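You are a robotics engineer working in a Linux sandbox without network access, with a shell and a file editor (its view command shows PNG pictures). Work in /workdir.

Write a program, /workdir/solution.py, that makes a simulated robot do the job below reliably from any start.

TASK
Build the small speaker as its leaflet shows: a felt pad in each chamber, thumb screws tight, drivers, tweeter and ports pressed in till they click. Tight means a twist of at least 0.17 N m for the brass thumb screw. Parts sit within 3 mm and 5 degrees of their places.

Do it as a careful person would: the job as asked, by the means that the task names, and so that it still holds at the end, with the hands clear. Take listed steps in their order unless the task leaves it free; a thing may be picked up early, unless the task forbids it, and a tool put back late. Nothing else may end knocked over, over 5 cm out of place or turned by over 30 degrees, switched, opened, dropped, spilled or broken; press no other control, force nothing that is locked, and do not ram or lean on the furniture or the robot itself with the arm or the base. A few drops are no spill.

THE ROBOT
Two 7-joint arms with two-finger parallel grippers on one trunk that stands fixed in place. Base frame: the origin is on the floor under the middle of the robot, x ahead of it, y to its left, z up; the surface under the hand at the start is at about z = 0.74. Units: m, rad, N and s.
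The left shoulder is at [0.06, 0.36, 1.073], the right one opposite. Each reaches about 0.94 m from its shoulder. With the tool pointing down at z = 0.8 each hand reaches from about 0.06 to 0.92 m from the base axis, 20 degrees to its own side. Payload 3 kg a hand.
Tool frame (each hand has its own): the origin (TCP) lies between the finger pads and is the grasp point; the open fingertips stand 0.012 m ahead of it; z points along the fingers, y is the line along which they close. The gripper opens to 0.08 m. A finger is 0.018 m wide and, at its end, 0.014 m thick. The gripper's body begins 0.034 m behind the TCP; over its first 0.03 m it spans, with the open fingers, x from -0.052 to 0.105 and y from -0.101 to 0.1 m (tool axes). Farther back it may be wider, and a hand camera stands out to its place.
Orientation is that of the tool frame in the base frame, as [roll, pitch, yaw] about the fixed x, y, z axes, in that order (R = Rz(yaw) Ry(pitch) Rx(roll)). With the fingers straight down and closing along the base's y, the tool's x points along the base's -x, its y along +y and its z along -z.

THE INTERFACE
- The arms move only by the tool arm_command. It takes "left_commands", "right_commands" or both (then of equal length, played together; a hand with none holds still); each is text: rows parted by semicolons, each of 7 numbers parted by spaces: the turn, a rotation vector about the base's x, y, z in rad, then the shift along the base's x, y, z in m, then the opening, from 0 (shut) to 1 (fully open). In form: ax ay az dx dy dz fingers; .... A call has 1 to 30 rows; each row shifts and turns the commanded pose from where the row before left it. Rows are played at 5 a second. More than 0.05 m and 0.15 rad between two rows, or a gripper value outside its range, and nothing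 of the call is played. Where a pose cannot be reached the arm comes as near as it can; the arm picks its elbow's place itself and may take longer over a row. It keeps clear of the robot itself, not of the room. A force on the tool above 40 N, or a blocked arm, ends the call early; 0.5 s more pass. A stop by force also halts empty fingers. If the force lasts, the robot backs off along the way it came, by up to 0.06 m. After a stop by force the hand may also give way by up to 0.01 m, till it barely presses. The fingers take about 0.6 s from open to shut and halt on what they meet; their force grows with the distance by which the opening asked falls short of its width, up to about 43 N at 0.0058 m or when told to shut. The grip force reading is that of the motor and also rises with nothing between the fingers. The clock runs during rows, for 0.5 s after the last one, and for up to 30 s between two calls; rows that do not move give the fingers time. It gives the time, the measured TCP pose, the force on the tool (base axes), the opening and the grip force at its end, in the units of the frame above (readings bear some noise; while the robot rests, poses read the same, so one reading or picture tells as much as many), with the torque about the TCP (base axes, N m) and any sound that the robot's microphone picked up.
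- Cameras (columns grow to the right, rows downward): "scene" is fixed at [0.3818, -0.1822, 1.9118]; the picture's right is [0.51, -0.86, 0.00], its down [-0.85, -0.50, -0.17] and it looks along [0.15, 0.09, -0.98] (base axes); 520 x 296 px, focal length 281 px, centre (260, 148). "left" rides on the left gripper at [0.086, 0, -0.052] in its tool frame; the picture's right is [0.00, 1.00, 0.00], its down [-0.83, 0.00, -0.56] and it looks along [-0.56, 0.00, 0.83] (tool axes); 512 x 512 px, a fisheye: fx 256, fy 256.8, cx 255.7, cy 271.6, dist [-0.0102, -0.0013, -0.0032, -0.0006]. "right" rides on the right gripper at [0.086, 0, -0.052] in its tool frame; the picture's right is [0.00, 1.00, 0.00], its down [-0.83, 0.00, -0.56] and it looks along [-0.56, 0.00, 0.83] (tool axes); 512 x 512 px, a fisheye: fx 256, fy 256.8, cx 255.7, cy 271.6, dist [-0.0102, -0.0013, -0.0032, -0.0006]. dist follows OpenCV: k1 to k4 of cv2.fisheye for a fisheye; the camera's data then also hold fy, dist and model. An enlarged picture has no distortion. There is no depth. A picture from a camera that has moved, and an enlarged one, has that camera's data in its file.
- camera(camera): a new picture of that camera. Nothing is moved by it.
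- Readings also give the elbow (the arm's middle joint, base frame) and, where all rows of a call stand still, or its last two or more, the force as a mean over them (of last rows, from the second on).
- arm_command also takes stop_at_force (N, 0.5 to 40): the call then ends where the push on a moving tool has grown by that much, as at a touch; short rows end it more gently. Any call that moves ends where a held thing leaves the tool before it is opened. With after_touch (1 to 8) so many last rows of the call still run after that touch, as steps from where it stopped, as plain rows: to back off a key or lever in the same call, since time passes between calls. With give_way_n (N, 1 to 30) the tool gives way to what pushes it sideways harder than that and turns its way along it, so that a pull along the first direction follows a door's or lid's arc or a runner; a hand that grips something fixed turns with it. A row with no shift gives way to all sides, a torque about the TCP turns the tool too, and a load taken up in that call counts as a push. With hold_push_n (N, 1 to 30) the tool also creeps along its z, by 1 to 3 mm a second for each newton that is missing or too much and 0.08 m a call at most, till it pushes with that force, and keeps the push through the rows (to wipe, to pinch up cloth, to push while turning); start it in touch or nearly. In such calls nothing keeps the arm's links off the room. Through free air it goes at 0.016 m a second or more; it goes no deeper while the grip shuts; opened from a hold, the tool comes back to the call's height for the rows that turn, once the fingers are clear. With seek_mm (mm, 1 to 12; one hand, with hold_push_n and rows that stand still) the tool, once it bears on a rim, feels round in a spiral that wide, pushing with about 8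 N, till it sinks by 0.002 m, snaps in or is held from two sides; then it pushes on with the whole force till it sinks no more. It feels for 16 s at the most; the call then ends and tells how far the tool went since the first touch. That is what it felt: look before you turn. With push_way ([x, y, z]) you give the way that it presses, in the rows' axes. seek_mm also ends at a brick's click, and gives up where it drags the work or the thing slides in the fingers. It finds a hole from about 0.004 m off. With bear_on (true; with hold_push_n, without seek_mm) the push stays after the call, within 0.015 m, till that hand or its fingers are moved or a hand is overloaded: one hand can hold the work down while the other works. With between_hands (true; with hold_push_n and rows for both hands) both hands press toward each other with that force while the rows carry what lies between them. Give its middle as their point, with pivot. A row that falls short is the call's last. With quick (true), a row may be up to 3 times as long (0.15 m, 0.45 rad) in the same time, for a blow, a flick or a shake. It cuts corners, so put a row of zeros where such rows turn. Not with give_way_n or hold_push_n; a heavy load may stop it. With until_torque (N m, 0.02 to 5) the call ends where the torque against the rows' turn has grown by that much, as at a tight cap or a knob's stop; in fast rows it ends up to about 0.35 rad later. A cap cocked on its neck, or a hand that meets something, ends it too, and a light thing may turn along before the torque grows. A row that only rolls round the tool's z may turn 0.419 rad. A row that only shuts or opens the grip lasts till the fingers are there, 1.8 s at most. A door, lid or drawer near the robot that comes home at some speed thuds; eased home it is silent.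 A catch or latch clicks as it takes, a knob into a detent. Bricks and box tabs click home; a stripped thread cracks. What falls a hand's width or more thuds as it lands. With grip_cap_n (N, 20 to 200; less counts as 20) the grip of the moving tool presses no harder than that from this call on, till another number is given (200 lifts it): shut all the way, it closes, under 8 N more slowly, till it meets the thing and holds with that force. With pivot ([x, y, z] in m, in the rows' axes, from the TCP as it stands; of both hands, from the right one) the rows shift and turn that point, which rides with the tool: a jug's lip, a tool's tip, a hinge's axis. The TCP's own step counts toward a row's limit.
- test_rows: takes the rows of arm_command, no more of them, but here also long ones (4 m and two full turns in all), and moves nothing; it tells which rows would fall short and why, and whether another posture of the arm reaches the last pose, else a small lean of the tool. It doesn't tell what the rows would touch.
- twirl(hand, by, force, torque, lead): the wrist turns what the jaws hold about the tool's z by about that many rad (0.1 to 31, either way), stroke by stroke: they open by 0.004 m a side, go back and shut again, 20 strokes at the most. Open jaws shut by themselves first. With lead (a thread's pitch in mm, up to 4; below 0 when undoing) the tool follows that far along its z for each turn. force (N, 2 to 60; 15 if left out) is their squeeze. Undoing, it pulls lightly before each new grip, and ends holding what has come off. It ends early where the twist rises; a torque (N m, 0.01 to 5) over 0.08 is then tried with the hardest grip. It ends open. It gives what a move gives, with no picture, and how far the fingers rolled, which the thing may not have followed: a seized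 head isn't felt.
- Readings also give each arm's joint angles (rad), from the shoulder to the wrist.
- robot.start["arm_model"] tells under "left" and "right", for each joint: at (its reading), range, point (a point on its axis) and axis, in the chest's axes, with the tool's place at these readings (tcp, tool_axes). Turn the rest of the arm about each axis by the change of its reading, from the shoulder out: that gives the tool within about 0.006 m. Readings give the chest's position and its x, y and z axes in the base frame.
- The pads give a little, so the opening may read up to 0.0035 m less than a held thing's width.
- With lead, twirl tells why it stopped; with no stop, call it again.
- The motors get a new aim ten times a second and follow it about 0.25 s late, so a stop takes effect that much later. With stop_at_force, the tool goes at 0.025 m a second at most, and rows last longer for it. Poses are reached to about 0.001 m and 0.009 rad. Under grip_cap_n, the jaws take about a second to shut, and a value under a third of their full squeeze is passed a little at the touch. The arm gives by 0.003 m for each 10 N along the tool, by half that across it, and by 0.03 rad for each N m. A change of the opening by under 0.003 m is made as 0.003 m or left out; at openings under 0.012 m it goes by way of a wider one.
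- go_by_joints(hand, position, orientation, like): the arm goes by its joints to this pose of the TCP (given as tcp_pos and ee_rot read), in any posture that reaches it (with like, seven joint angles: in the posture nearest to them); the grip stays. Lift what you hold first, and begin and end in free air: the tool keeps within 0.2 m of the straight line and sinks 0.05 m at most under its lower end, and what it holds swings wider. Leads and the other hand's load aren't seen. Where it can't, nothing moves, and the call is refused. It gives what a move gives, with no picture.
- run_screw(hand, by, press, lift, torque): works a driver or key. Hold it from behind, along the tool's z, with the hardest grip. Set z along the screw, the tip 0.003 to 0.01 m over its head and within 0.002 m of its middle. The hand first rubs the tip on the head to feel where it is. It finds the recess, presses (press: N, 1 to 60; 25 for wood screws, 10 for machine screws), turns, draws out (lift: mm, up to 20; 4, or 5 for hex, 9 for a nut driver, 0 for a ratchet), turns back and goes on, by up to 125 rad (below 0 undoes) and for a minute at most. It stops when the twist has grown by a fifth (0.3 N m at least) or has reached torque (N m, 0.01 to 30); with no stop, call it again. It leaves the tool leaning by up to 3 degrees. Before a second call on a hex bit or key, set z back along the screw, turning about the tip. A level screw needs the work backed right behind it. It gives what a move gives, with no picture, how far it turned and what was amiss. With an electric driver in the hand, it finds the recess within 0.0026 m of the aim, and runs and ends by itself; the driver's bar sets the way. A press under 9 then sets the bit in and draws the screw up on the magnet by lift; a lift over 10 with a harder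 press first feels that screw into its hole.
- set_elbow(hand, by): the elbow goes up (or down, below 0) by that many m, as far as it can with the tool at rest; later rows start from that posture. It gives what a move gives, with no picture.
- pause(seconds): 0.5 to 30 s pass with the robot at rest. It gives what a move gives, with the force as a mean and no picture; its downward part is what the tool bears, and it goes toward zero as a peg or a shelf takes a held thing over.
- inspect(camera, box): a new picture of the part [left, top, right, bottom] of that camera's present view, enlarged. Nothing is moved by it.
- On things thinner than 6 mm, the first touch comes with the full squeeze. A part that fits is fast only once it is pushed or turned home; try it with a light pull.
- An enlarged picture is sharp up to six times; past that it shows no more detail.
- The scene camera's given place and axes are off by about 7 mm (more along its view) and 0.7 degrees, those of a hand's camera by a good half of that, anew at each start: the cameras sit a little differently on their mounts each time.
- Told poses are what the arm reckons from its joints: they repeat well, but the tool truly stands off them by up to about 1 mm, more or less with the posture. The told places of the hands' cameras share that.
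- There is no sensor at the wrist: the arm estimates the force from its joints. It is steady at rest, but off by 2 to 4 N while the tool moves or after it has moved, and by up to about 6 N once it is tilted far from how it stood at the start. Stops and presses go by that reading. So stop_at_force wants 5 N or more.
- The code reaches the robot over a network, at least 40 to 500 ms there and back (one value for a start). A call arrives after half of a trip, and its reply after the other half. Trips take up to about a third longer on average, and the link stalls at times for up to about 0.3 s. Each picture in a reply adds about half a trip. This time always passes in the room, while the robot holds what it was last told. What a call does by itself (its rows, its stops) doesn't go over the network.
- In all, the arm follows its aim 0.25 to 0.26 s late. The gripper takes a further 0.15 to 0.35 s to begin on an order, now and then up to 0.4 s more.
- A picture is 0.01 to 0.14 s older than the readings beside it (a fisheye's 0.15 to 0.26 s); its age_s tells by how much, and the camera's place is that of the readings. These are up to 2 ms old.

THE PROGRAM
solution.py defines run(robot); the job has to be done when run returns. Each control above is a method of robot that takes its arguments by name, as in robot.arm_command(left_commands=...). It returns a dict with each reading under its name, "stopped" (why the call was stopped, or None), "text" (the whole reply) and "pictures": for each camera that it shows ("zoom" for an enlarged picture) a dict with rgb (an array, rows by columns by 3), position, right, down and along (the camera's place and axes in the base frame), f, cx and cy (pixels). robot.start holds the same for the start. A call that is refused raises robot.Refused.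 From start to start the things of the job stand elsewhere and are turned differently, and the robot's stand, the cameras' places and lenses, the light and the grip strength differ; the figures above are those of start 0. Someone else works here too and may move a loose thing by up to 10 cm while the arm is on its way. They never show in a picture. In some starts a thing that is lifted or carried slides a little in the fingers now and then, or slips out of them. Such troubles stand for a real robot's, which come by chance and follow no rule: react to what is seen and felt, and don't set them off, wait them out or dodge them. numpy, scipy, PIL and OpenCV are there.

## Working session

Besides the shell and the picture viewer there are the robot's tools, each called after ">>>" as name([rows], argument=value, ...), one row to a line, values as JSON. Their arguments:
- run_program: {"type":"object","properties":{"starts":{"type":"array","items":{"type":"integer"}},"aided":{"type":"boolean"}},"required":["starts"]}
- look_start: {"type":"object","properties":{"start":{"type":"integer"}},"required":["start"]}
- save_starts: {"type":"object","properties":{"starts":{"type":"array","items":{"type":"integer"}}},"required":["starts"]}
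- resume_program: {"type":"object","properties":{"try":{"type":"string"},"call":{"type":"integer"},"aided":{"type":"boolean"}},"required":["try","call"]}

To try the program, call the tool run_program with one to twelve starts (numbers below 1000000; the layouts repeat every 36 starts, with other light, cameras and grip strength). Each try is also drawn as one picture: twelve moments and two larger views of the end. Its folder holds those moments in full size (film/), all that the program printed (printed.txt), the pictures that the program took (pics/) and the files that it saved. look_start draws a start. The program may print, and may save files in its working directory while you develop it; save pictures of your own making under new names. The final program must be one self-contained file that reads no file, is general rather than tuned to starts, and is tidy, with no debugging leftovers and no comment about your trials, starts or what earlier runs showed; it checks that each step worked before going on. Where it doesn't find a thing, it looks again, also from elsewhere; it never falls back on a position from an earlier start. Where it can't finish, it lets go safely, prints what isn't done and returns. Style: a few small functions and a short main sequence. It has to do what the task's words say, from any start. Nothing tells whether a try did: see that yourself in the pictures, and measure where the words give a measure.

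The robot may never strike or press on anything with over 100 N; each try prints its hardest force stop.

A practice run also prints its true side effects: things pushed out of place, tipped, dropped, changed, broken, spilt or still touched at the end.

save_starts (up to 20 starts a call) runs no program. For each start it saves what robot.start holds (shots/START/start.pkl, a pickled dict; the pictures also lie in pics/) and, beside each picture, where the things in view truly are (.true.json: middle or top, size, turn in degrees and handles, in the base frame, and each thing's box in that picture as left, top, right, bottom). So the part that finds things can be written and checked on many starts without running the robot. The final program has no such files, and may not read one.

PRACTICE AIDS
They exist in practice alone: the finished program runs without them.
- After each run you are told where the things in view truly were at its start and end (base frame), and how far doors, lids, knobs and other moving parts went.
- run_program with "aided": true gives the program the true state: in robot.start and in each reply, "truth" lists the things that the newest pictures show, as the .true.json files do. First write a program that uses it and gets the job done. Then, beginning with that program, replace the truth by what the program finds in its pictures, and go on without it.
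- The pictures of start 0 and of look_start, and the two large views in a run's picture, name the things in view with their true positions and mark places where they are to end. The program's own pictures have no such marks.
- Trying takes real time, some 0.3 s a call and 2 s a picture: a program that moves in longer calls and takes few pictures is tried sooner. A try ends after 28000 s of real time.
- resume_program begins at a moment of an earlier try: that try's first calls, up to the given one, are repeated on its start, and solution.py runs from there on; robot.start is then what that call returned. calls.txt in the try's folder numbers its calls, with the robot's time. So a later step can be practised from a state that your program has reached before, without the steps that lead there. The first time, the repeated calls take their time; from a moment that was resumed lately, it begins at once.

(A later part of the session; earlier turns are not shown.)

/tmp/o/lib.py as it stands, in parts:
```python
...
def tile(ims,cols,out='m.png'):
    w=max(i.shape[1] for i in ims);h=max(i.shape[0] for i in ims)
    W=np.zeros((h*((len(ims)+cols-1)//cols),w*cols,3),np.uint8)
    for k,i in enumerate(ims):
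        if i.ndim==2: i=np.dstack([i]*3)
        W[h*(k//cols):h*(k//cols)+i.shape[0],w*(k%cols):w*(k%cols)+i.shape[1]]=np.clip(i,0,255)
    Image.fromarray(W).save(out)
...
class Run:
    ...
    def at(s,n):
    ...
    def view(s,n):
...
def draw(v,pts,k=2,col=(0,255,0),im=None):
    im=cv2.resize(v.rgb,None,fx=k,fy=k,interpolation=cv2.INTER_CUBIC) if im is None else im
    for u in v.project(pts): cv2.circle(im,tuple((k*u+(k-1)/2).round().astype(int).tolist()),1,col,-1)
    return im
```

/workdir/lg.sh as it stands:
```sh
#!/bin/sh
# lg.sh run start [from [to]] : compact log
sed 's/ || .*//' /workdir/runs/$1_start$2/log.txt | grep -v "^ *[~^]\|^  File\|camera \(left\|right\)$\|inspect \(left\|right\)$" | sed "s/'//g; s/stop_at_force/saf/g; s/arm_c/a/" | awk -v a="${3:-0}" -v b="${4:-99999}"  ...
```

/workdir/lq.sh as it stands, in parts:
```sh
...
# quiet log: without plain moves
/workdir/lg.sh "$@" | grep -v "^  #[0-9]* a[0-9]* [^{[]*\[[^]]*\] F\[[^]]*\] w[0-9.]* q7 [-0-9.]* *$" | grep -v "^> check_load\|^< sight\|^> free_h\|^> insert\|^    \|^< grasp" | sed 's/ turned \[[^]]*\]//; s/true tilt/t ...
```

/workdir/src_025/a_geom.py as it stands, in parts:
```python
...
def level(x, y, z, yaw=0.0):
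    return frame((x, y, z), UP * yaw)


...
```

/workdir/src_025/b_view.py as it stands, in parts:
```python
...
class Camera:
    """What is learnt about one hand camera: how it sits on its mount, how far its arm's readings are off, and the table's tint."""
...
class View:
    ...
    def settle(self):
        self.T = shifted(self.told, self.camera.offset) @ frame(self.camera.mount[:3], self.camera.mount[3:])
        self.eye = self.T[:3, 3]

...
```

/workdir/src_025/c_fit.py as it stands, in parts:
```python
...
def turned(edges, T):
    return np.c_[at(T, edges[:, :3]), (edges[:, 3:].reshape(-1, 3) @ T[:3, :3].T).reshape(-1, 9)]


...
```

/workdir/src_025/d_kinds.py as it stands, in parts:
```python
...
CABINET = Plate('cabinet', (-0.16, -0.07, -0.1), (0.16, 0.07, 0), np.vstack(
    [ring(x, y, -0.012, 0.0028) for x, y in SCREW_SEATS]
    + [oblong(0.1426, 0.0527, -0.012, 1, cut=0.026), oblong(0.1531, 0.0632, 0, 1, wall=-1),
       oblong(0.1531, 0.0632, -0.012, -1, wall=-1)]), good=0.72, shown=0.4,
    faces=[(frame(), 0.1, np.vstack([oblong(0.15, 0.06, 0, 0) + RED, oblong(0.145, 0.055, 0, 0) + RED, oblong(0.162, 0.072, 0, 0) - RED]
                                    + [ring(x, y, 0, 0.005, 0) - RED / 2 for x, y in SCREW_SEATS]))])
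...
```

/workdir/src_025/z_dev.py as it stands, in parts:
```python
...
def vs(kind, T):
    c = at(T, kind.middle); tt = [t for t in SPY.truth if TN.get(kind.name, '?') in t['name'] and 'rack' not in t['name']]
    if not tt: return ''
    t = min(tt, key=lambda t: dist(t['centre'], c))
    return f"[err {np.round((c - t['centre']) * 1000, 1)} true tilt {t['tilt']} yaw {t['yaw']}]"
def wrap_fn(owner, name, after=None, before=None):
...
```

>>> run_program(starts=[36,38,46,47,48,52,51,41,43,37,53,49], aided=true)

```text
start 36: the program ran to its end; ended at 2094 s after 593 calls; force stops 1, the hardest at 40 N; side effects: none; picture: runs/025_start36/film.png
truly, at the start (base frame, m): small speaker cabinet middle [0.639, 0.006, 0.79], turned -92.0 degrees; window brace middle [0.495, 0.275, 0.787], turned -103.0 degrees; window brace middle [0.546, 0.263, 0.787], turned -103.0 degrees; felt pad middle [0.454, 0.089, 0.75], turned -33.0 degrees; felt pad middle [0.805, 0.197, 0.75], turned -65.0 degrees; felt pad middle [0.931, 0.337, 0.75], turned 17.0 degrees; small baffle middle [0.801, -0.023, 0.768], turned -87.0 degrees; brass thumb screw middle [0.47, -0.128, 0.751], turned -155.0 degrees; brass thumb screw middle [0.577, -0.214, 0.751], turned 0.0 degrees; brass thumb screw middle [0.402, -0.229, 0.751], turned -150.0 degrees; brass thumb screw middle [0.48, -0.33, 0.751], turned 53.0 degrees; cone driver middle [0.456, -0.022, 0.762], turned 108.0 degrees; cone driver middle [0.517, -0.417, 0.762], turned 178.0 degrees; dome tweeter middle [0.899, -0.336, 0.753], turned 17.0 degrees; port tube middle [0.586, -0.28, 0.755], turned -9.0 degrees; port tube middle [0.652, -0.261, 0.755], turned -165.0 degrees
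truly, at the end (base frame, m): small speaker cabinet middle [0.635, 0.008, 0.79], turned -92.0 degrees; small baffle middle [0.636, 0.008, 0.834], turned 88.0 degrees; brass thumb screw middle [0.681, 0.137, 0.839], turned 153.0 degrees; brass thumb screw middle [0.671, -0.124, 0.839], turned 53.0 degrees; brass thumb screw middle [0.599, 0.14, 0.839], turned 170.0 degrees; brass thumb screw middle [0.589, -0.121, 0.839], turned 20.0 degrees; cone driver middle [0.639, 0.082, 0.827], turned 165.0 degrees; cone driver middle [0.633, -0.065, 0.827], turned 176.0 degrees; dome tweeter middle [0.636, 0.008, 0.836], turned 146.0 degrees; port tube middle [0.63, -0.118, 0.824], turned 178.0 degrees; port tube middle [0.641, 0.135, 0.824], turned -3.0 degrees
Trying again, as the port slipped out.
Trying again, as the port is not in its seat.
Trying again, as no hand gets to the port.
The speaker is built.

start 38: the program ran to its end; ended at 2210 s after 578 calls; force stops 1, the hardest at 40 N; side effects: none; picture: runs/025_start38/film.png
truly, at the start (base frame, m): small speaker cabinet middle [0.439, 0.057, 0.79], turned 161.0 degrees; window brace middle [0.511, 0.323, 0.787], turned -80.0 degrees; window brace middle [0.563, 0.332, 0.787], turned -80.0 degrees; felt pad middle [0.655, 0.337, 0.75], turned -59.0 degrees; felt pad middle [0.748, 0.347, 0.75], turned -146.0 degrees; felt pad middle [0.767, 0.251, 0.75], turned -90.0 degrees; small baffle middle [0.705, 0.047, 0.768], turned -85.0 degrees; brass thumb screw middle [0.54, -0.135, 0.751], turned 96.0 degrees; brass thumb screw middle [0.543, -0.303, 0.751], turned -6.0 degrees; brass thumb screw middle [0.732, -0.402, 0.751], turned 70.0 degrees; brass thumb screw middle [0.601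, -0.402, 0.751], turned 133.0 degrees; cone driver middle [0.416, -0.174, 0.762], turned -165.0 degrees; cone driver middle [0.45, -0.326, 0.762], turned -110.0 degrees; dome tweeter middle [0.608, -0.253, 0.753], turned 39.0 degrees; port tube middle [0.831, -0.243, 0.755], turned 4.0 degrees; port tube middle [0.506, -0.248, 0.755], turned -167.0 degrees
truly, at the end (base frame, m): small speaker cabinet middle [0.435, 0.054, 0.79], turned 159.0 degrees; small baffle middle [0.436, 0.054, 0.834], turned -21.0 degrees; brass thumb screw middle [0.298, 0.062, 0.839], turned -72.0 degrees; brass thumb screw middle [0.327, 0.139, 0.839], turned -113.0 degrees; brass thumb screw middle [0.543, -0.031, 0.839], turned 56.0 degrees; brass thumb screw middle [0.572, 0.046, 0.839], turned 103.0 degrees; cone driver middle [0.505, 0.028, 0.827], turned 173.0 degrees; cone driver middle [0.367, 0.08, 0.827], turned 49.0 degrees; dome tweeter middle [0.436, 0.054, 0.836], turned 33.0 degrees; port tube middle [0.555, 0.009, 0.824], turned 20.0 degrees; port tube middle [0.317, 0.099, 0.824], turned 12.0 degrees
Trying again, as the felt pad is no longer there.
Trying again, as the port is no longer there.
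The speaker is built.

start 46: the program ran to its end; ended at 554 s after 205 calls; force stops 0; side effects: none; picture: runs/025_start46/film.png
truly, at the start (base frame, m): small speaker cabinet middle [0.442, 0.009, 0.79], turned -169.0 degrees; window brace middle [0.466, 0.223, 0.787], turned -93.0 degrees; window brace middle [0.518, 0.22, 0.787], turned -93.0 degrees; felt pad middle [0.766, 0.122, 0.75], turned 12.0 degrees; felt pad middle [0.909, 0.222, 0.75], turned -53.0 degrees; felt pad middle [0.771, 0.21, 0.75], turned -151.0 degrees; small baffle middle [0.741, -0.083, 0.768], turned -86.0 degrees; brass thumb screw middle [0.856, -0.413, 0.751], turned -126.0 degrees; brass thumb screw middle [0.532, -0.448, 0.751], turned 77.0 degrees; brass thumb screw middle [0.591, -0.151, 0.751], turned 17.0 degrees; brass thumb screw middle [0.578, -0.462, 0.751], turned 2.0 degrees; cone driver middle [0.615, -0.363, 0.762], turned 143.0 degrees; cone driver middle [0.425, -0.353, 0.762], turned -145.0 degrees; dome tweeter middle [0.566, -0.227, 0.753], turned 16.0 degrees; port tube middle [0.665, -0.518, 0.755], turned -36.0 degrees; port tube middle [0.795, -0.464, 0.755], turned -32.0 degrees
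truly, at the end (base frame, m): small speaker cabinet middle [0.442, 0.009, 0.79], turned -169.0 degrees; window brace middle [0.405, 0.001, 0.787], turned -79.0 degrees; window brace middle [0.479, 0.016, 0.787], turned -79.0 degrees; felt pad middle [0.442, 0.012, 0.759], turned 15.0 degrees; felt pad middle [0.915, 0.203, 0.75], turned -104.0 degrees; felt pad middle [0.526, 0.027, 0.759], turned -171.0 degrees; small baffle middle [0.741, -0.083, 0.768], turned -86.0 degrees; brass thumb screw middle [0.856, -0.413, 0.751], turned -126.0 degrees; brass thumb screw middle [0.591, -0.151, 0.751], turned 17.0 degrees; brass thumb screw middle [0.578, -0.462, 0.751], turned 2.0 degrees; cone driver middle [0.615, -0.363, 0.762], turned 143.0 degrees; dome tweeter middle [0.566, -0.227, 0.753], turned 16.0 degrees; port tube middle [0.665, -0.518, 0.755], turned -36.0 degrees; port tube middle [0.795, -0.464, 0.755], turned -32.0 degrees; speaker leaflet middle [0.934, -0.06, 0.873], turned -90.0 degrees; fittings block middle [0.72, -0.36, 0.752], turned -90.0 degrees
Trying again, as the brace slipped out.
Trying again, as the grip on the felt pad failed.
Trying again, as no hand gets to the felt pad.
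Trying again, as no hand gets to the felt pad.
Trying again, as no hand gets to the felt pad.
Trying again, as no hand gets to the felt pad.
Trying again, as no hand gets to the felt pad.
Trying again, as no hand gets to the felt pad.
ABORT

start 47: the program ran to its end; ended at 2190 s after 564 calls; force stops 1, the hardest at 40 N; side effects: none; picture: runs/025_start47/film.png
truly, at the start (base frame, m): small speaker cabinet middle [0.442, 0.048, 0.79], turned -179.0 degrees; window brace middle [0.436, 0.237, 0.787], turned -120.0 degrees; window brace middle [0.481, 0.211, 0.787], turned -120.0 degrees; felt pad middle [0.729, 0.288, 0.75], turned -96.0 degrees; felt pad middle [0.632, 0.415, 0.75], turned -153.0 degrees; felt pad middle [0.748, 0.417, 0.75], turned -164.0 degrees; small baffle middle [0.73, 0.041, 0.768], turned -78.0 degrees; brass thumb screw middle [0.583, -0.264, 0.751], turned -55.0 degrees; brass thumb screw middle [0.712, -0.446, 0.751], turned 171.0 degrees; brass thumb screw middle [0.387, -0.195, 0.751], turned 28.0 degrees; brass thumb screw middle [0.522, -0.233, 0.751], turned -90.0 degrees; cone driver middle [0.578, -0.157, 0.762], turned -100.0 degrees; cone driver middle [0.44, -0.363, 0.762], turned 94.0 degrees; dome tweeter middle [0.592, -0.438, 0.753], turned -121.0 degrees; port tube middle [0.825, -0.34, 0.755], turned -47.0 degrees; port tube middle [0.917, -0.223, 0.755], turned 6.0 degrees
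truly, at the end (base frame, m): small speaker cabinet middle [0.44, 0.053, 0.79], turned -179.0 degrees; small baffle middle [0.441, 0.053, 0.834], turned 1.0 degrees; brass thumb screw middle [0.31, 0.01, 0.839], turned -47.0 degrees; brass thumb screw middle [0.57, 0.096, 0.839], turned 109.0 degrees; brass thumb screw middle [0.308, 0.092, 0.839], turned -88.0 degrees; brass thumb screw middle [0.572, 0.014, 0.839], turned 99.0 degrees; cone driver middle [0.515, 0.055, 0.827], turned -100.0 degrees; cone driver middle [0.367, 0.052, 0.827], turned -84.0 degrees; dome tweeter middle [0.441, 0.053, 0.836], turned -104.0 degrees; port tube middle [0.568, 0.056, 0.824], turned 19.0 degrees; port tube middle [0.314, 0.051, 0.824], turned -118.0 degrees
Trying again, as the felt pad is no longer there.
The speaker is built.

start 48: the program ran to its end; ended at 1729 s after 618 calls; force stops 1, the hardest at 40 N; side effects: none; picture: runs/025_start48/film.png
truly, at the start (base frame, m): small speaker cabinet middle [0.589, 0.04, 0.79], turned -90.0 degrees; window brace middle [0.539, 0.319, 0.787], turned -89.0 degrees; window brace middle [0.591, 0.32, 0.787], turned -89.0 degrees; felt pad middle [0.39, 0.27, 0.75], turned -46.0 degrees; felt pad middle [0.781, 0.372, 0.75], turned -97.0 degrees; felt pad middle [0.677, 0.284, 0.75], turned 49.0 degrees; small baffle middle [0.749, 0.0, 0.768], turned -86.0 degrees; brass thumb screw middle [0.563, -0.246, 0.751], turned -53.0 degrees; brass thumb screw middle [0.548, -0.449, 0.751], turned -33.0 degrees; brass thumb screw middle [0.42, -0.125, 0.751], turned 107.0 degrees; brass thumb screw middle [0.42, -0.321, 0.751], turned 99.0 degrees; cone driver middle [0.447, -0.03, 0.762],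 turned 123.0 degrees; cone driver middle [0.327, -0.226, 0.762], turned 126.0 degrees; dome tweeter middle [0.856, -0.355, 0.753], turned 155.0 degrees; port tube middle [0.938, -0.225, 0.755], turned 105.0 degrees; port tube middle [0.472, -0.399, 0.755], turned -146.0 degrees
truly, at the end (base frame, m): small speaker cabinet middle [0.581, 0.028, 0.79], turned -88.0 degrees; window brace middle [0.584, -0.026, 0.787], turned 2.0 degrees; window brace middle [0.581, 0.066, 0.787], turned 2.0 degrees; felt pad middle [0.583, -0.061, 0.759], turned -73.0 degrees; felt pad middle [0.581, 0.021, 0.759], turned -97.0 degrees; felt pad middle [0.577, 0.122, 0.759], turned 59.0 degrees; small baffle middle [0.406, 0.319, 0.762], turned 179.0 degrees; brass thumb screw middle [0.563, -0.246, 0.751], turned -53.0 degrees; brass thumb screw middle [0.548, -0.449, 0.751], turned -33.0 degrees; brass thumb screw middle [0.42, -0.125, 0.751], turned 107.0 degrees; brass thumb screw middle [0.42, -0.321, 0.751], turned 99.0 degrees; cone driver middle [0.447, -0.03, 0.762], turned 123.0 degrees; cone driver middle [0.327, -0.226, 0.762], turned 126.0 degrees; dome tweeter middle [0.856, -0.355, 0.753], turned 155.0 degrees; port tube middle [0.938, -0.225, 0.755], turned 105.0 degrees; port tube middle [0.472, -0.399, 0.755], turned -146.0 degrees
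Trying again, as the brace does not go into its seat.
Trying again, as the brace does not go into its seat.
Trying again, as the baffle does not go into its seat.
Trying again, as the baffle is no longer there.
Trying again, as the baffle is no longer there.
Trying again, as the baffle is no longer there.
Trying again, as the baffle is no longer there.
Trying again, as the baffle is no longer there.
Trying again, as the baffle is no longer there.
ABORT

start 52: the program ran to its end; ended at 2300 s after 566 calls; force stops 0; side effects: none; picture: runs/025_start52/film.png
truly, at the start (base frame, m): small speaker cabinet middle [0.594, 0.014, 0.79], turned -93.0 degrees; window brace middle [0.557, 0.307, 0.787], turned -84.0 degrees; window brace middle [0.609, 0.313, 0.787], turned -84.0 degrees; felt pad middle [0.694, 0.329, 0.75], turned -79.0 degrees; felt pad middle [0.35, 0.228, 0.75], turned 96.0 degrees; felt pad middle [0.815, 0.315, 0.75], turned -35.0 degrees; small baffle middle [0.755, -0.003, 0.768], turned -89.0 degrees; brass thumb screw middle [0.792, -0.388, 0.751], turned -86.0 degrees; brass thumb screw middle [0.329, -0.176, 0.751], turned -129.0 degrees; brass thumb screw middle [0.463, -0.355, 0.751], turned 134.0 degrees; brass thumb screw middle [0.577, -0.405, 0.751], turned -127.0 degrees; cone driver middle [0.546, -0.268, 0.762], turned -14.0 degrees; cone driver middle [0.395, -0.407, 0.762], turned -2.0 degrees; dome tweeter middle [0.442, 0.031, 0.753], turned 158.0 degrees; port tube middle [0.678, -0.465, 0.755], turned -155.0 degrees; port tube middle [0.446, -0.049, 0.755], turned 103.0 degrees
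truly, at the end (base frame, m): small speaker cabinet middle [0.585, 0.019, 0.79], turned -93.0 degrees; small baffle middle [0.585, 0.019, 0.834], turned 87.0 degrees; brass thumb screw middle [0.633, 0.147, 0.839], turned 166.0 degrees; brass thumb screw middle [0.618, -0.114, 0.839], turned 49.0 degrees; brass thumb screw middle [0.536, -0.109, 0.839], turned 30.0 degrees; brass thumb screw middle [0.551, 0.152, 0.839], turned 171.0 degrees; cone driver middle [0.581, -0.055, 0.827], turned -77.0 degrees; cone driver middle [0.589, 0.093, 0.827], turned 70.0 degrees; dome tweeter middle [0.585, 0.019, 0.836], turned 48.0 degrees; port tube middle [0.593, 0.146, 0.824], turned 13.0 degrees; port tube middle [0.578, -0.108, 0.824], turned -35.0 degrees
Trying again, as the tweeter is no longer there.
The speaker is built.

start 51: the program ran to its end; ended at 2415 s after 686 calls; force stops 0; side effects: none; picture: runs/025_start51/film.png
truly, at the start (base frame, m): small speaker cabinet middle [0.596, 0.055, 0.79], turned -91.0 degrees; window brace middle [0.421, 0.295, 0.787], turned -101.0 degrees; window brace middle [0.472, 0.285, 0.787], turned -101.0 degrees; felt pad middle [0.597, 0.29, 0.75], turned 65.0 degrees; felt pad middle [0.696, 0.291, 0.75], turned 52.0 degrees; felt pad middle [0.736, 0.393, 0.75], turned -159.0 degrees; small baffle middle [0.75, 0.04, 0.768], turned -90.0 degrees; brass thumb screw middle [0.632, -0.22, 0.751], turned -140.0 degrees; brass thumb screw middle [0.877, -0.285, 0.751], turned 50.0 degrees; brass thumb screw middle [0.473, -0.012, 0.751], turned 42.0 degrees; brass thumb screw middle [0.488, -0.231, 0.751], turned 49.0 degrees; cone driver middle [0.393, -0.017, 0.762], turned 68.0 degrees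; cone driver middle [0.407, -0.294, 0.762], turned -59.0 degrees; dome tweeter middle [0.558, -0.423, 0.753], turned 41.0 degrees; port tube middle [0.693, -0.154, 0.755], turned 6.0 degrees; port tube middle [0.608, -0.325, 0.755], turned -61.0 degrees
truly, at the end (base frame, m): small speaker cabinet middle [0.584, 0.052, 0.79], turned -89.0 degrees; small baffle middle [0.585, 0.053, 0.834], turned 91.0 degrees; brass thumb screw middle [0.542, 0.182, 0.839], turned 8.0 degrees; brass thumb screw middle [0.627, -0.079, 0.839], turned 37.0 degrees; brass thumb screw middle [0.624, 0.183, 0.839], turned 130.0 degrees; brass thumb screw middle [0.545, -0.08, 0.839], turned 33.0 degrees; cone driver middle [0.584, 0.127, 0.827], turned 118.0 degrees; cone driver middle [0.585, -0.021, 0.827], turned -115.0 degrees; dome tweeter middle [0.585, 0.053, 0.836], turned 116.0 degrees; port tube middle [0.583, 0.18, 0.824], turned 1.0 degrees; port tube middle [0.586, -0.074, 0.824], turned 0.0 degrees
Trying again, as the thumb screw slipped out.
Trying again, as the driver slipped out.
The speaker is built.

start 41: the program ran to its end; ended at 2151 s after 600 calls; force stops 0; side effects: none; picture: runs/025_start41/film.png
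truly, at the start (base frame, m): small speaker cabinet middle [0.429, 0.011, 0.79], turned 4.0 degrees; window brace middle [0.577, 0.366, 0.787], turned -96.0 degrees; window brace middle [0.629, 0.36, 0.787], turned -96.0 degrees; felt pad middle [0.812, 0.397, 0.75], turned 178.0 degrees; felt pad middle [0.49, 0.171, 0.75], turned -88.0 degrees; felt pad middle [0.756, 0.29, 0.75], turned 147.0 degrees; small baffle middle [0.728, 0.076, 0.768], turned -84.0 degrees; brass thumb screw middle [0.843, -0.222, 0.751], turned 18.0 degrees; brass thumb screw middle [0.385, -0.373, 0.751], turned 111.0 degrees; brass thumb screw middle [0.645, -0.333, 0.751], turned -83.0 degrees; brass thumb screw middle [0.79, -0.138, 0.751], turned -63.0 degrees; cone driver middle [0.486, -0.253, 0.762], turned 140.0 degrees; cone driver middle [0.614, -0.141, 0.762], turned 74.0 degrees; dome tweeter middle [0.564, -0.435, 0.753], turned -87.0 degrees; port tube middle [0.743, -0.437, 0.755], turned -76.0 degrees; port tube middle [0.712, -0.139, 0.755], turned -16.0 degrees
truly, at the end (base frame, m): small speaker cabinet middle [0.423, 0.015, 0.79], turned 2.0 degrees; small baffle middle [0.423, 0.015, 0.834], turned -178.0 degrees; brass thumb screw middle [0.556, -0.021, 0.839], turned 139.0 degrees; brass thumb screw middle [0.553, 0.061, 0.839], turned 124.0 degrees; brass thumb screw middle [0.294, -0.031, 0.839], turned -137.0 degrees; brass thumb screw middle [0.291, 0.051, 0.839], turned -57.0 degrees; cone driver middle [0.349, 0.012, 0.827], turned -37.0 degrees; cone driver middle [0.497, 0.017, 0.827], turned 105.0 degrees; dome tweeter middle [0.423, 0.015, 0.836], turned -25.0 degrees; port tube middle [0.296, 0.01, 0.824], turned -86.0 degrees; port tube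 middle [0.55, 0.019, 0.824], turned -12.0 degrees
Trying again, as the thumb screw slipped out.
The speaker is built.

start 43: the program ran to its end; ended at 2507 s after 716 calls; force stops 3, the hardest at 40 N; side effects: none; picture: runs/025_start43/film.png
truly, at the start (base frame, m): small speaker cabinet middle [0.434, 0.112, 0.79], turned -174.0 degrees; window brace middle [0.565, 0.359, 0.787], turned -112.0 degrees; window brace middle [0.613, 0.34, 0.787], turned -112.0 degrees; felt pad middle [0.894, 0.338, 0.75], turned -61.0 degrees; felt pad middle [0.433, 0.402, 0.75], turned 92.0 degrees; felt pad middle [0.739, 0.317, 0.75], turned -11.0 degrees; small baffle middle [0.75, 0.04, 0.768], turned -90.0 degrees; brass thumb screw middle [0.607, -0.33, 0.751], turned -2.0 degrees; brass thumb screw middle [0.739, -0.225, 0.764], turned -1.0 degrees; brass thumb screw middle [0.635, -0.209, 0.751], turned -111.0 degrees; brass thumb screw middle [0.789, -0.389, 0.751], turned -56.0 degrees; cone driver middle [0.441, -0.169, 0.762], turned 129.0 degrees; cone driver middle [0.825, -0.3, 0.762], turned -9.0 degrees; dome tweeter middle [0.629, -0.058, 0.753], turned 10.0 degrees; port tube middle [0.455, -0.024, 0.755], turned -174.0 degrees; port tube middle [0.539, -0.271, 0.755], turned 86.0 degrees
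truly, at the end (base frame, m): small speaker cabinet middle [0.431, 0.109, 0.79], turned -173.0 degrees; small baffle middle [0.431, 0.109, 0.834], turned -173.0 degrees; brass thumb screw middle [0.296, 0.134, 0.839], turned 96.0 degrees; brass thumb screw middle [0.566, 0.084, 0.839], turned 95.0 degrees; brass thumb screw middle [0.306, 0.052, 0.839], turned -45.0 degrees; brass thumb screw middle [0.556, 0.166, 0.839], turned 123.0 degrees; cone driver middle [0.505, 0.118, 0.827], turned 136.0 degrees; cone driver middle [0.358, 0.1, 0.827], turned 177.0 degrees; dome tweeter middle [0.431, 0.109, 0.836], turned 71.0 degrees; port tube middle [0.305, 0.094, 0.824], turned -35.0 degrees; port tube middle [0.557, 0.125, 0.824], turned -14.0 degrees
Trying again, as the thumb screw slipped out.
Trying again, as the thumb screw is no longer there.
Trying again, as the thumb screw is no longer there.
Trying again, as the tweeter slipped out.
Trying again, as the left arm fell short.
Trying again, as the port slipped out.
Trying again, as the port is not in its seat.
Trying again, as the port is no longer there.
The speaker is built.

start 37: the program ran to its end; ended at 1998 s after 532 calls; force stops 0; side effects: none; picture: runs/025_start37/film.png
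truly, at the start (base frame, m): small speaker cabinet middle [0.553, 0.112, 0.79], turned -162.0 degrees; window brace middle [0.606, 0.349, 0.787], turned -97.0 degrees; window brace middle [0.657, 0.343, 0.787], turned -97.0 degrees; felt pad middle [0.759, 0.305, 0.75], turned -159.0 degrees; felt pad middle [0.853, 0.384, 0.75], turned -62.0 degrees; felt pad middle [0.866, 0.266, 0.75], turned -42.0 degrees; small baffle middle [0.848, 0.047, 0.768], turned -88.0 degrees; brass thumb screw middle [0.748, -0.105, 0.751], turned 123.0 degrees; brass thumb screw middle [0.439, -0.343, 0.751], turned -126.0 degrees; brass thumb screw middle [0.658, -0.139, 0.751], turned -169.0 degrees; brass thumb screw middle [0.657, -0.051, 0.751], turned -39.0 degrees; cone driver middle [0.468, -0.085, 0.762], turned 80.0 degrees; cone driver middle [0.578, -0.165, 0.762], turned -33.0 degrees; dome tweeter middle [0.776, -0.441, 0.753], turned -174.0 degrees; port tube middle [0.877, -0.416, 0.755], turned -70.0 degrees; port tube middle [0.544, -0.303, 0.755], turned 97.0 degrees
truly, at the end (base frame, m): small speaker cabinet middle [0.549, 0.111, 0.79], turned -163.0 degrees; small baffle middle [0.55, 0.111, 0.834], turned 17.0 degrees; brass thumb screw middle [0.662, 0.189, 0.839], turned 138.0 degrees; brass thumb screw middle [0.436, 0.033, 0.839], turned -29.0 degrees; brass thumb screw middle [0.412, 0.112, 0.839], turned -67.0 degrees; brass thumb screw middle [0.687, 0.111, 0.839], turned 113.0 degrees; cone driver middle [0.621, 0.133, 0.827], turned 26.0 degrees; cone driver middle [0.479, 0.09, 0.827], turned 163.0 degrees; dome tweeter middle [0.55, 0.111, 0.836], turned -129.0 degrees; port tube middle [0.429, 0.074, 0.824], turned -100.0 degrees; port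 tube middle [0.671, 0.149, 0.824], turned 31.0 degrees
The speaker is built.

start 53: the program ran to its end; ended at 2229 s after 570 calls; force stops 1, the hardest at 40 N; side effects: none; picture: runs/025_start53/film.png
truly, at the start (base frame, m): small speaker cabinet middle [0.569, 0.047, 0.79], turned -88.0 degrees; window brace middle [0.545, 0.313, 0.787], turned -95.0 degrees; window brace middle [0.596, 0.309, 0.787], turned -95.0 degrees; felt pad middle [0.706, 0.389, 0.75], turned -122.0 degrees; felt pad middle [0.827, 0.342, 0.75], turned -106.0 degrees; felt pad middle [0.721, 0.299, 0.75], turned -20.0 degrees; small baffle middle [0.728, 0.048, 0.768], turned -91.0 degrees; brass thumb screw middle [0.707, -0.143, 0.751], turned 138.0 degrees; brass thumb screw middle [0.575, -0.198, 0.751], turned 50.0 degrees; brass thumb screw middle [0.631, -0.227, 0.751], turned -156.0 degrees; brass thumb screw middle [0.797, -0.204, 0.751], turned -128.0 degrees; cone driver middle [0.422, -0.11, 0.762], turned -141.0 degrees; cone driver middle [0.546, -0.405, 0.762], turned -20.0 degrees; dome tweeter middle [0.332, -0.125, 0.753], turned -45.0 degrees; port tube middle [0.854, -0.267, 0.755], turned 154.0 degrees; port tube middle [0.607, -0.286, 0.755], turned -6.0 degrees
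truly, at the end (base frame, m): small speaker cabinet middle [0.562, 0.054, 0.79], turned -86.0 degrees; small baffle middle [0.562, 0.054, 0.834], turned 94.0 degrees; brass thumb screw middle [0.512, 0.181, 0.839], turned 157.0 degrees; brass thumb screw middle [0.531, -0.08, 0.839], turned 29.0 degrees; brass thumb screw middle [0.613, -0.074, 0.839], turned 37.0 degrees; brass thumb screw middle [0.594, 0.187, 0.839], turned -179.0 degrees; cone driver middle [0.557, 0.128, 0.827], turned -62.0 degrees; cone driver middle [0.568, -0.02, 0.827], turned -45.0 degrees; dome tweeter middle [0.562, 0.054, 0.836], turned -101.0 degrees; port tube middle [0.572, -0.073, 0.824], turned -23.0 degrees; port tube middle [0.553, 0.18, 0.824], turned 8.0 degrees
The speaker is built.

start 49: the program ran to its end; ended at 2511 s after 637 calls; force stops 0; side effects: none; picture: runs/025_start49/film.png
truly, at the start (base frame, m): small speaker cabinet middle [0.58, -0.01, 0.79], turned -90.0 degrees; window brace middle [0.508, 0.286, 0.787], turned -96.0 degrees; window brace middle [0.56, 0.281, 0.787], turned -96.0 degrees; felt pad middle [0.849, 0.358, 0.75], turned -121.0 degrees; felt pad middle [0.426, 0.085, 0.75], turned 115.0 degrees; felt pad middle [0.742, 0.213, 0.75], turned 101.0 degrees; small baffle middle [0.754, -0.01, 0.768], turned -91.0 degrees; brass thumb screw middle [0.684, -0.461, 0.751], turned 29.0 degrees; brass thumb screw middle [0.637, -0.23, 0.751], turned 48.0 degrees; brass thumb screw middle [0.846, -0.396, 0.751], turned -5.0 degrees; brass thumb screw middle [0.374, -0.053, 0.751], turned 107.0 degrees; cone driver middle [0.554, -0.31, 0.762], turned -70.0 degrees; cone driver middle [0.395, -0.283, 0.762],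 turned 40.0 degrees; dome tweeter middle [0.444, -0.394, 0.753], turned 9.0 degrees; port tube middle [0.86, -0.273, 0.755], turned 38.0 degrees; port tube middle [0.759, -0.204, 0.755], turned 155.0 degrees
truly, at the end (base frame, m): small speaker cabinet middle [0.568, -0.01, 0.79], turned -88.0 degrees; small baffle middle [0.568, -0.01, 0.834], turned 92.0 degrees; brass thumb screw middle [0.614, -0.139, 0.839], turned 3.0 degrees; brass thumb screw middle [0.522, 0.119, 0.839], turned -57.0 degrees; brass thumb screw middle [0.604, 0.122, 0.839], turned 139.0 degrees; brass thumb screw middle [0.532, -0.142, 0.839], turned 54.0 degrees; cone driver middle [0.571, -0.084, 0.827], turned -128.0 degrees; cone driver middle [0.565, 0.063, 0.827], turned 117.0 degrees; dome tweeter middle [0.568, -0.01, 0.836], turned -48.0 degrees; port tube middle [0.563, 0.116, 0.824], turned -25.0 degrees; port tube middle [0.573, -0.137, 0.824], turned 11.0 degrees
Trying again, as the thumb screw is no longer there.
The speaker is built.
```

```bash
cd /workdir; m=$(grep "===== felt" runs/025_start48/log.txt | head -1 | awk '{print $NF}'); W=175 ./lg.sh 025 48 0 $m | grep -v "^  #[0-9]* a[0-9]* [^{[]*\[[^]]*\] F\[[^]]*\] w[0-9.]* q7 [-0-9.]* *$" | grep -v "go_by\|> best\|> survey" | sed 's/q7 [-0-9.]*//; s/ turned \[[^]]*\]//; s/true tilt/tt/' | head -120
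```

```text
< calibrate 3s right [ 0.0021  0.0013 -0.0029 -0.001  -0.0081 -0.005 ] [0.5892 0.0399 0.84  ] yaw 89.9 tilt 0 [err [ 0.2 -0.1 -0. ] tt 0 yaw -90.0]
< calibrate 4s left [-0.002  -0.0013 -0.0015 -0.0054  0.0002 -0.0026] [0.5825 0.0438 0.84  ] yaw 89.9 tilt 0 [err [-6.5  3.8 -0. ] tt 0 yaw -90.0]
< align_arms 7s [0. 0. 0.]
!! best_found: the baffle was not found
< calibrate 6s right [ 0.002   0.0011 -0.003  -0.0023 -0.0075 -0.0069] [0.5893 0.0398 0.84  ] yaw 90.0 tilt 0 [err [ 0.3 -0.2 -0. ] tt 0 yaw -90.0]
< calibrate 4s left [-0.0018 -0.0008 -0.0015 -0.0037 -0.0018  0.003 ] [0.5827 0.0439 0.84  ] yaw 89.6 tilt 0 [err [-6.3  3.9 -0. ] tt 0 yaw -90.0]
< align_arms 10s [0. 0. 0.]
< learn_bench 51s low [ 0.21  -0.556] blocks [[ 0.749  -0.0003  0.7624] yaw 94.1 tilt 0, [0.5597 0.3116 0.767 ] yaw 91.9 tilt 0, [ 0.7199 -0.2596  0.7651] yaw 90.1 tilt 0]
> fetch ===== brace (2 to go) after call 69
< search 8s brace 0.82 [0.533 0.312 0.825] t0 | 0.46 [0.585 0.298 0.745] t90 | 0.40 [0.561 0.301 0.744] t90 | 0.33 [0.577 0.289 0.772] t90 | 0.33 [0.516 0.144 0.844] t90 | 0.3
< locate 10s [0.5326 0.3118 0.8245] yaw 91.1 tilt 0 [err [-6.6 -7.1 -0.5] tt 0 yaw -89.0]
< plan 1s left final True w 0.009 lean 0 cam 91
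  fit pick brace merit 0.58 moved [-2.   1.7 -0. ] [err [-8.6 -5.5 -0.5] tt 0 yaw -89.0]
  #80 a10 t277.5 L p[0.5287,0.3151,0.8192] F[0.3,1.3,-0.9] w0.0291  {saf: 8} 
< grasp 0s held [-0.0016  0.002  -0.005 ] z [ 0.001  0.007 -1.   ]
  #82 a11 t281.8 L p[0.5294,0.3156,0.8491] F[0.6,1.1,-2.6] w0.0084  {saf: 15} 
> insert 
< sight 0s True [0.5825 0.0445 0.8405] yaw 89.7 tilt 0 [err [-6.4  4.4  0.5] tt 0 yaw -90.0]
< in_hand 0s merit 0.61 moved [-35.9   1.5  41.9] turned 15
< check_load 0s True held [-0.0375  0.0035  0.0369] z [-0.256  0.043 -0.966] [err [ 32.    1.9 -41.2] tt 1 yaw -1.0]
< sight 3s False [0.5838 0.0317 0.8394] yaw 89.6 tilt 0 [err [-5.1 -8.4 -0.6] tt 0 yaw -90.0]
< sight 0s True [0.5824 0.0315 0.8393] yaw 89.6 tilt 0 [err [-6.5 -8.6 -0.7] tt 0 yaw -90.0]
< in_hand 0s merit 0.48 moved [-11.9   0.5  21.8] turned 3
< check_load 0s False held [-0.0375  0.0035  0.0369] z [-0.256  0.043 -0.966] [err [ 40.7   2.6 -31.3] tt 15 yaw -1.0]
< sight 0s True [0.5825 0.0312 0.8391] yaw 89.6 tilt 0 [err [-6.3 -8.8 -0.9] tt 0 yaw -90.0]
< in_hand 0s merit 0.54 moved [-18.   -0.2  -6.7] turned 28
< check_load 0s False held [-0.0375  0.0035  0.0369] z [-0.256  0.043 -0.966] [err [ 40.    2.9 -31.3] tt 15 yaw -1.0]
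< sight 0s True [0.5827 0.0315 0.8392] yaw 89.6 tilt 0 [err [-6.2 -8.5 -0.8] tt 0 yaw -90.0]
< in_hand 0s merit 0.46 moved [-7.1  0.2  5.8] turned 4
< check_load 0s False held [-0.0375  0.0035  0.0369] z [-0.256  0.043 -0.966] [err [ 40.1   2.9 -30.8] tt 15 yaw -1.0]
< sight 0s True [0.5827 0.0314 0.8393] yaw 89.6 tilt 0 [err [-6.2 -8.6 -0.7] tt 0 yaw -90.0]
< in_hand 0s merit 0.51 moved [-10.7   0.2  14. ] turned 9
< check_load 0s False held [-0.0375  0.0035  0.0369] z [-0.256  0.043 -0.966] [err [ 40.    3.2 -31. ] tt 15 yaw -1.0]
< sight 0s True [0.5826 0.0314 0.8393] yaw 89.6 tilt 0 [err [-6.3 -8.6 -0.7] tt 0 yaw -90.0]
< in_hand 0s merit 0.49 moved [  7.2  -0.2 -17.3] turned 3
< check_load 0s False held [-0.0375  0.0035  0.0369] z [-0.256  0.043 -0.966] [err [ 39.9   3.3 -31.9] tt 15 yaw -1.0]
!! insert: the brace does not go into its seat
> free_hands 
> lay_down 
  #109 a9 t324.6 L p[0.5012,-0.24,0.8487] F[1.0,1.3,-0.8] w0.0084  {saf: 6} 
> fetch ===== brace (2 to go) after call 111
< search 2s brace 0.61 [ 0.505 -0.241  0.816] t0 | 0.30 [ 0.659 -0.184  0.825] t0 | 0.22 [ 0.646 -0.262  0.825] t0 | 0.17 [ 0.461 -0.327  0.745] t90 | 0.16 [ 0.406 -0.135  0.7
< locate 4s [ 0.5052 -0.2412  0.8163] yaw 134.4 tilt 0 [err [ 0.1 -0.5  0.3] tt 0 yaw -46.0]
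< plan 1s right final True w 0.009 lean 0 cam 134
  fit pick brace merit 0.86 moved [ 0.3 -0.3 -0.1] [err [ 0.4 -0.7  0.2] tt 0 yaw -46.0]
  #126 a10 t362.9 R p[0.5048,-0.2414,0.8098] F[-0.7,1.9,0.3] w0.0285  {saf: 8} 
< grasp 0s held [-0.0005  0.0003 -0.0064] z [-0.003  0.001 -1.   ]
  #128 a11 t367.1 R p[0.5054,-0.2418,0.8398] F[-0.8,-1.8,-1.7] w0.0087  {saf: 15} 
> insert 
< sight 1s True [0.5888 0.0271 0.8402] yaw 89.9 tilt 0 [err [ -0.1 -12.9   0.2] tt 0 yaw -90.0]
< in_hand 0s merit 0.62 moved [ 0.6  0.7 -0.2] turned 1
< check_load 0s True held [ 0.      0.001  -0.0066] z [-0.012 -0.004 -1.   ] [err [ 0.2  0.8 -0. ] tt 0 yaw -1.0]
  #133 a30 t377.0 R p[0.5888,-0.0119,0.8903] F[-1.3,1.4,0.4] w0.0087  {saf: 8} [stopped in row 10 (right hand): TOUCH]
  #134 a8 t379.2 R p[0.5887,-0.0119,0.8902] F[-0.9,0.0,7.5] w0.0087  {hold_push_n: 8,push_way: [0,0,-1]} 
  #135 a2 t389.0 R p[0.5911,-0.016,0.8185] F[-0.9,-1.3,-1.0] w0.0087  {hold_push_n: 8,seek_mm: 4,push_way: [0,0,-1]} [the right tool went since the first touch: [0.002
< lower 0s True part [ 0.591  -0.0151  0.8251] target [ 0.5887 -0.0114  0.8252]
> finished [-0.0385  0.     -0.015 ]
< sight 0s True [0.5896 0.0245 0.8407] yaw 90.1 tilt 0 [err [ -0.4 -14.5   0.7] tt 0 yaw -90.0]
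  fit hover brace merit 0.49 moved [ 0.  -0.8  0.1] [err [-1.3  0.2  0.9] tt 0 yaw 1.0]
  #141 a11 t398.1 R p[0.5899,-0.0137,0.8372] F[-1.2,-0.6,2.3] w0.0  {saf: 6} [stopped in row 10 (right hand): TOUCH]
  #142 a10 t400.7 R p[0.59,-0.0137,0.8372] F[-3.1,-0.6,9.9] w0.0  {hold_push_n: 10} 
< finished 1s True
> fetch ===== brace (1 to go) after call 142
< search 9s brace 0.85 [0.575 0.312 0.825] t0 | 0.50 [0.575 0.324 0.744] t90 | 0.48 [0.547 0.246 0.745] t90 | 0.47 [0.499 0.311 0.825] t0 | 0.42 [0.533 0.29  0.825] t0 | 0.33 
< locate 11s [0.575  0.3115 0.8252] yaw 90.0 tilt 0 [err [-6.  -7.6  0.2] tt 0 yaw -90.0]
< plan 1s left final True w 0.009 lean 0 cam -90
  fit pick brace merit 0.45 moved [ 1.5  2.6 -0. ] [err [-4.6 -5.   0.2] tt 0 yaw -90.0]
  #154 a10 t438.8 L p[0.5779,0.3152,0.8193] F[1.3,2.3,1.3] w0.0295  {saf: 8} 
< grasp 0s held [ 0.0011  0.0016 -0.0056] z [-0.005  0.004 -1.   ]
  #156 a11 t443.3 L p[0.5779,0.315,0.8493] F[-0.1,2.9,-3.8] w0.0084  {saf: 15} 
> insert 
< sight 1s True [0.5836 0.0316 0.8405] yaw 89.8 tilt 0 [err [-6.2 -7.4  0.5] tt 0 yaw -90.0]
< in_hand 0s merit 0.63 moved [-15.6   2.   25.7] turned 26
< check_load 0s True held [-0.0145  0.0036  0.02  ] z [-0.446 -0.009 -0.895] [err [ -5.7   3.9 -22. ] tt 1 yaw 180.0]
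< sight 0s True [0.5834 0.0315 0.8386] yaw 89.8 tilt 0 [err [-6.4 -7.5 -1.4] tt 0 yaw -90.0]
< in_hand 0s merit 0.63 moved [-2.6 -1.   4.4] turned 4
< check_load 1s True held [-0.0171  0.0025  0.0244] z [-0.499  0.018 -0.867] [err [  6.2   1.5 -25.2] tt 27 yaw 180.0]
  #164 a30 t458.9 L p[0.5592,0.0672,0.8884] F[1.8,0.2,-1.4] w0.0084  {saf: 8} [stopped in row 17 (left hand): TOUCH]
  #165 a8 t461.1 L p[0.5608,0.0682,0.8849] F[7.5,-0.1,6.7] w0.0084  {hold_push_n: 8,push_way: [0,0,-1]} 
  #166 a2 t465.0 L p[0.5721,0.0675,0.8714] F[1.2,0.2,-2.0] w0.0084  {hold_push_n: 8,seek_mm: 4,push_way: [0,0,-1]} [the left tool went since the first touch: [0.0112,-
  #167 a14 t466.3 L p[0.5721,0.0671,0.8712] F[0.1,-0.7,-0.3] w0.0084  {saf: 8} [stopped in row 3 (left hand): TOUCH]
< lower 0s False part [0.5982 0.0702 0.857 ] target [0.5836 0.07   0.8235]
< sight 3s False [0.5919 0.0449 0.8396] yaw 89.7 tilt 0 [err [ 1.9  6.1 -0.4] tt 0 yaw -90.0]
< sight 0s True [0.592  0.0438 0.8374] yaw 89.7 tilt 0 [err [ 1.9  5.  -2.6] tt 0 yaw -90.0]
< in_hand 0s merit 0.63 moved [-6.7  3.1 -5.9] turned 9
< check_load 0s True held [-0.0238  0.0056  0.0185] z [-0.364  0.004 -0.931] [err [-16.2  -5.9 -15.1] tt 30 yaw 0.0]
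< sight 0s True [0.5826 0.0437 0.8399] yaw 89.7 tilt 0 [err [-7.4  4.7 -0.1] tt 0 yaw -90.0]
< in_hand 0s merit 0.59 moved [-12.6  -2.9   7.3] turned 7
< check_load 0s True held [-0.0364  0.0028  0.0258] z [-0.25  -0.02  -0.968] [err [ 32.1   3.3 -20.1] tt 21 yaw 180.0]
< sight 0s True [0.5828 0.042  0.8406] yaw 89.9 tilt 0 [err [-7.2  2.9  0.6] tt 0 yaw -90.0]
< in_hand 0s merit 0.62 moved [6.2 0.2 6.8] turned 12
< check_load 0s True held [-0.0301  0.003   0.0326] z [-0.443 -0.028 -0.896] [err [ 17.8   3.1 -30.7] tt 15 yaw 180.0]
< sight 0s True [0.5835 0.0311 0.8388] yaw 89.7 tilt 0 [err [-6.4 -7.9 -1.2] tt 0 yaw -90.0]
< in_hand 0s merit 0.48 moved [10.3  0.7 14.6] turned 23
< check_load 0s False held [-0.0301  0.003   0.0326] z [-0.443 -0.028 -0.896] [err [ 23.7   3.  -26.2] tt 26 yaw -180.0]
!! insert: the brace does not go into its seat
> free_hands 
> lay_down 
  #187 a9 t510.3 L p[0.5009,-0.2395,0.8399] F[0.2,2.2,-1.4] w0.0084  {saf: 6} 
> fetch ===== brace (1 to go) after call 189
< search 2s brace 0.69 [ 0.5   -0.276  0.817] t3 | 0.29 [ 0.459 -0.326  0.745] t90 | 0.26 [ 0.598 -0.261  0.744] t90 | 0.25 [ 0.639 -0.246  0.825] t0 | 0.20 [ 0.471 -0.299  0.
< locate 3s [ 0.5004 -0.2758  0.8165] yaw 91.5 tilt 3 [err [1.4 0.4 0.6] tt 0 yaw 91.0]
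< plan 1s right final True w 0.009 lean 3 cam -88
  fit pick brace merit 0.55 moved [-1.   0.4  0.1] [err [0.4 0.7 0.7] tt 0 yaw 91.0]
  #201 a10 t543.6 R p[0.4998,-0.2759,0.8105] F[-2.2,1.5,0.2] w0.0291  {saf: 8} 
< grasp 0s held [-0.0004  0.0001 -0.0057] z [ 0.005 -0.006 -1.   ]
  #203 a12 t548.0 R p[0.4994,-0.2757,0.8405] F[-1.2,0.4,-1.6] w0.0087  {saf: 15} 
> insert 
< sight 0s True [0.5899 0.0366 0.84  ] yaw 90.2 tilt 0 [err [ 0.1 -2.3  0. ] tt 0 yaw -90.0]
< in_hand 0s merit 0.70 moved [0.3 0.2 0.8] turned 0
< check_load 0s True held [-0.0001  0.0002 -0.0049] z [-0.004 -0.007 -1.   ] [err [ 0.6 -0.  -0.7] tt 1 yaw 0.0]
  #208 a30 t562.1 R p[0.5897,0.0765,0.8275] F[-1.6,4.1,0.3] w0.0084  {saf: 8} 
  #209 a5 t563.7 R p[0.5901,0.0762,0.8197] F[-1.5,1.3,1.7] w0.0087  {saf: 8} [stopped in row 5 (right hand): TOUCH]
< lower 0s True part [0.5902 0.0765 0.8246] target [0.5898 0.0751 0.8251]
> finished [ 0.0385  0.     -0.015 ]
< sight 0s True [0.5898 0.0393 0.8405] yaw 90.2 tilt 0 [err [-0.1  0.4  0.5] tt 0 yaw -90.0]
  fit hover brace merit 0.58 moved [ 0.  -0.7  0.2] [err [-0.2  0.1  0.7] tt 0 yaw 0.0]
  #215 a11 t572.4 R p[0.5896,0.0786,0.8372] F[-1.1,-0.2,1.4] w0.0  {saf: 6} [stopped in row 10 (right hand): TOUCH]
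  #216 a10 t575.0 R p[0.5895,0.0786,0.8372] F[-3.5,-0.8,10.1] w0.0  {hold_push_n: 10} 
< finished 1s True
```

```bash
cd /workdir && cat > t86.py <<'EOF'
from lib import *
R=Run(25,48); b=R.at(69)
ks=[k for k in R.files if k<=69]; print([(k,R.files[k][2][0]) for k in ks])
cab=level(0.589,0.04,0.84,np.radians(90))
ims=[]
for k in ks[-6:]:
    v=R.view(k); v.camera=Camera(); v.settle()
    e=turned(CABINET.edges,cab); im=draw(v,e[:,:3],1); ims.append(cv2.resize(im[:420],None,fx=1.25,fy=1.25))
tile(ims,3)
EOF
python3 t86.py
```

```text
[(3, 'l'), (5, 'l'), (7, 'l'), (9, 'l'), (12, 'r'), (14, 'r'), (16, 'r'), (18, 'r'), (20, 'r'), (22, 'r'), (25, 'r'), (29, 'l'), (31, 'l'), (33, 'l'), (36, 'l'), (38, 'l'), (40, 'l'), (42, 'l'), (45, 'r'), (47, 'r'), (49, 'r'), (51, 'r'), (53, 'r'), (55, 'r'), (60, 'r'), (64, 'l'), (67, 'l'), (69, 'l')]
```

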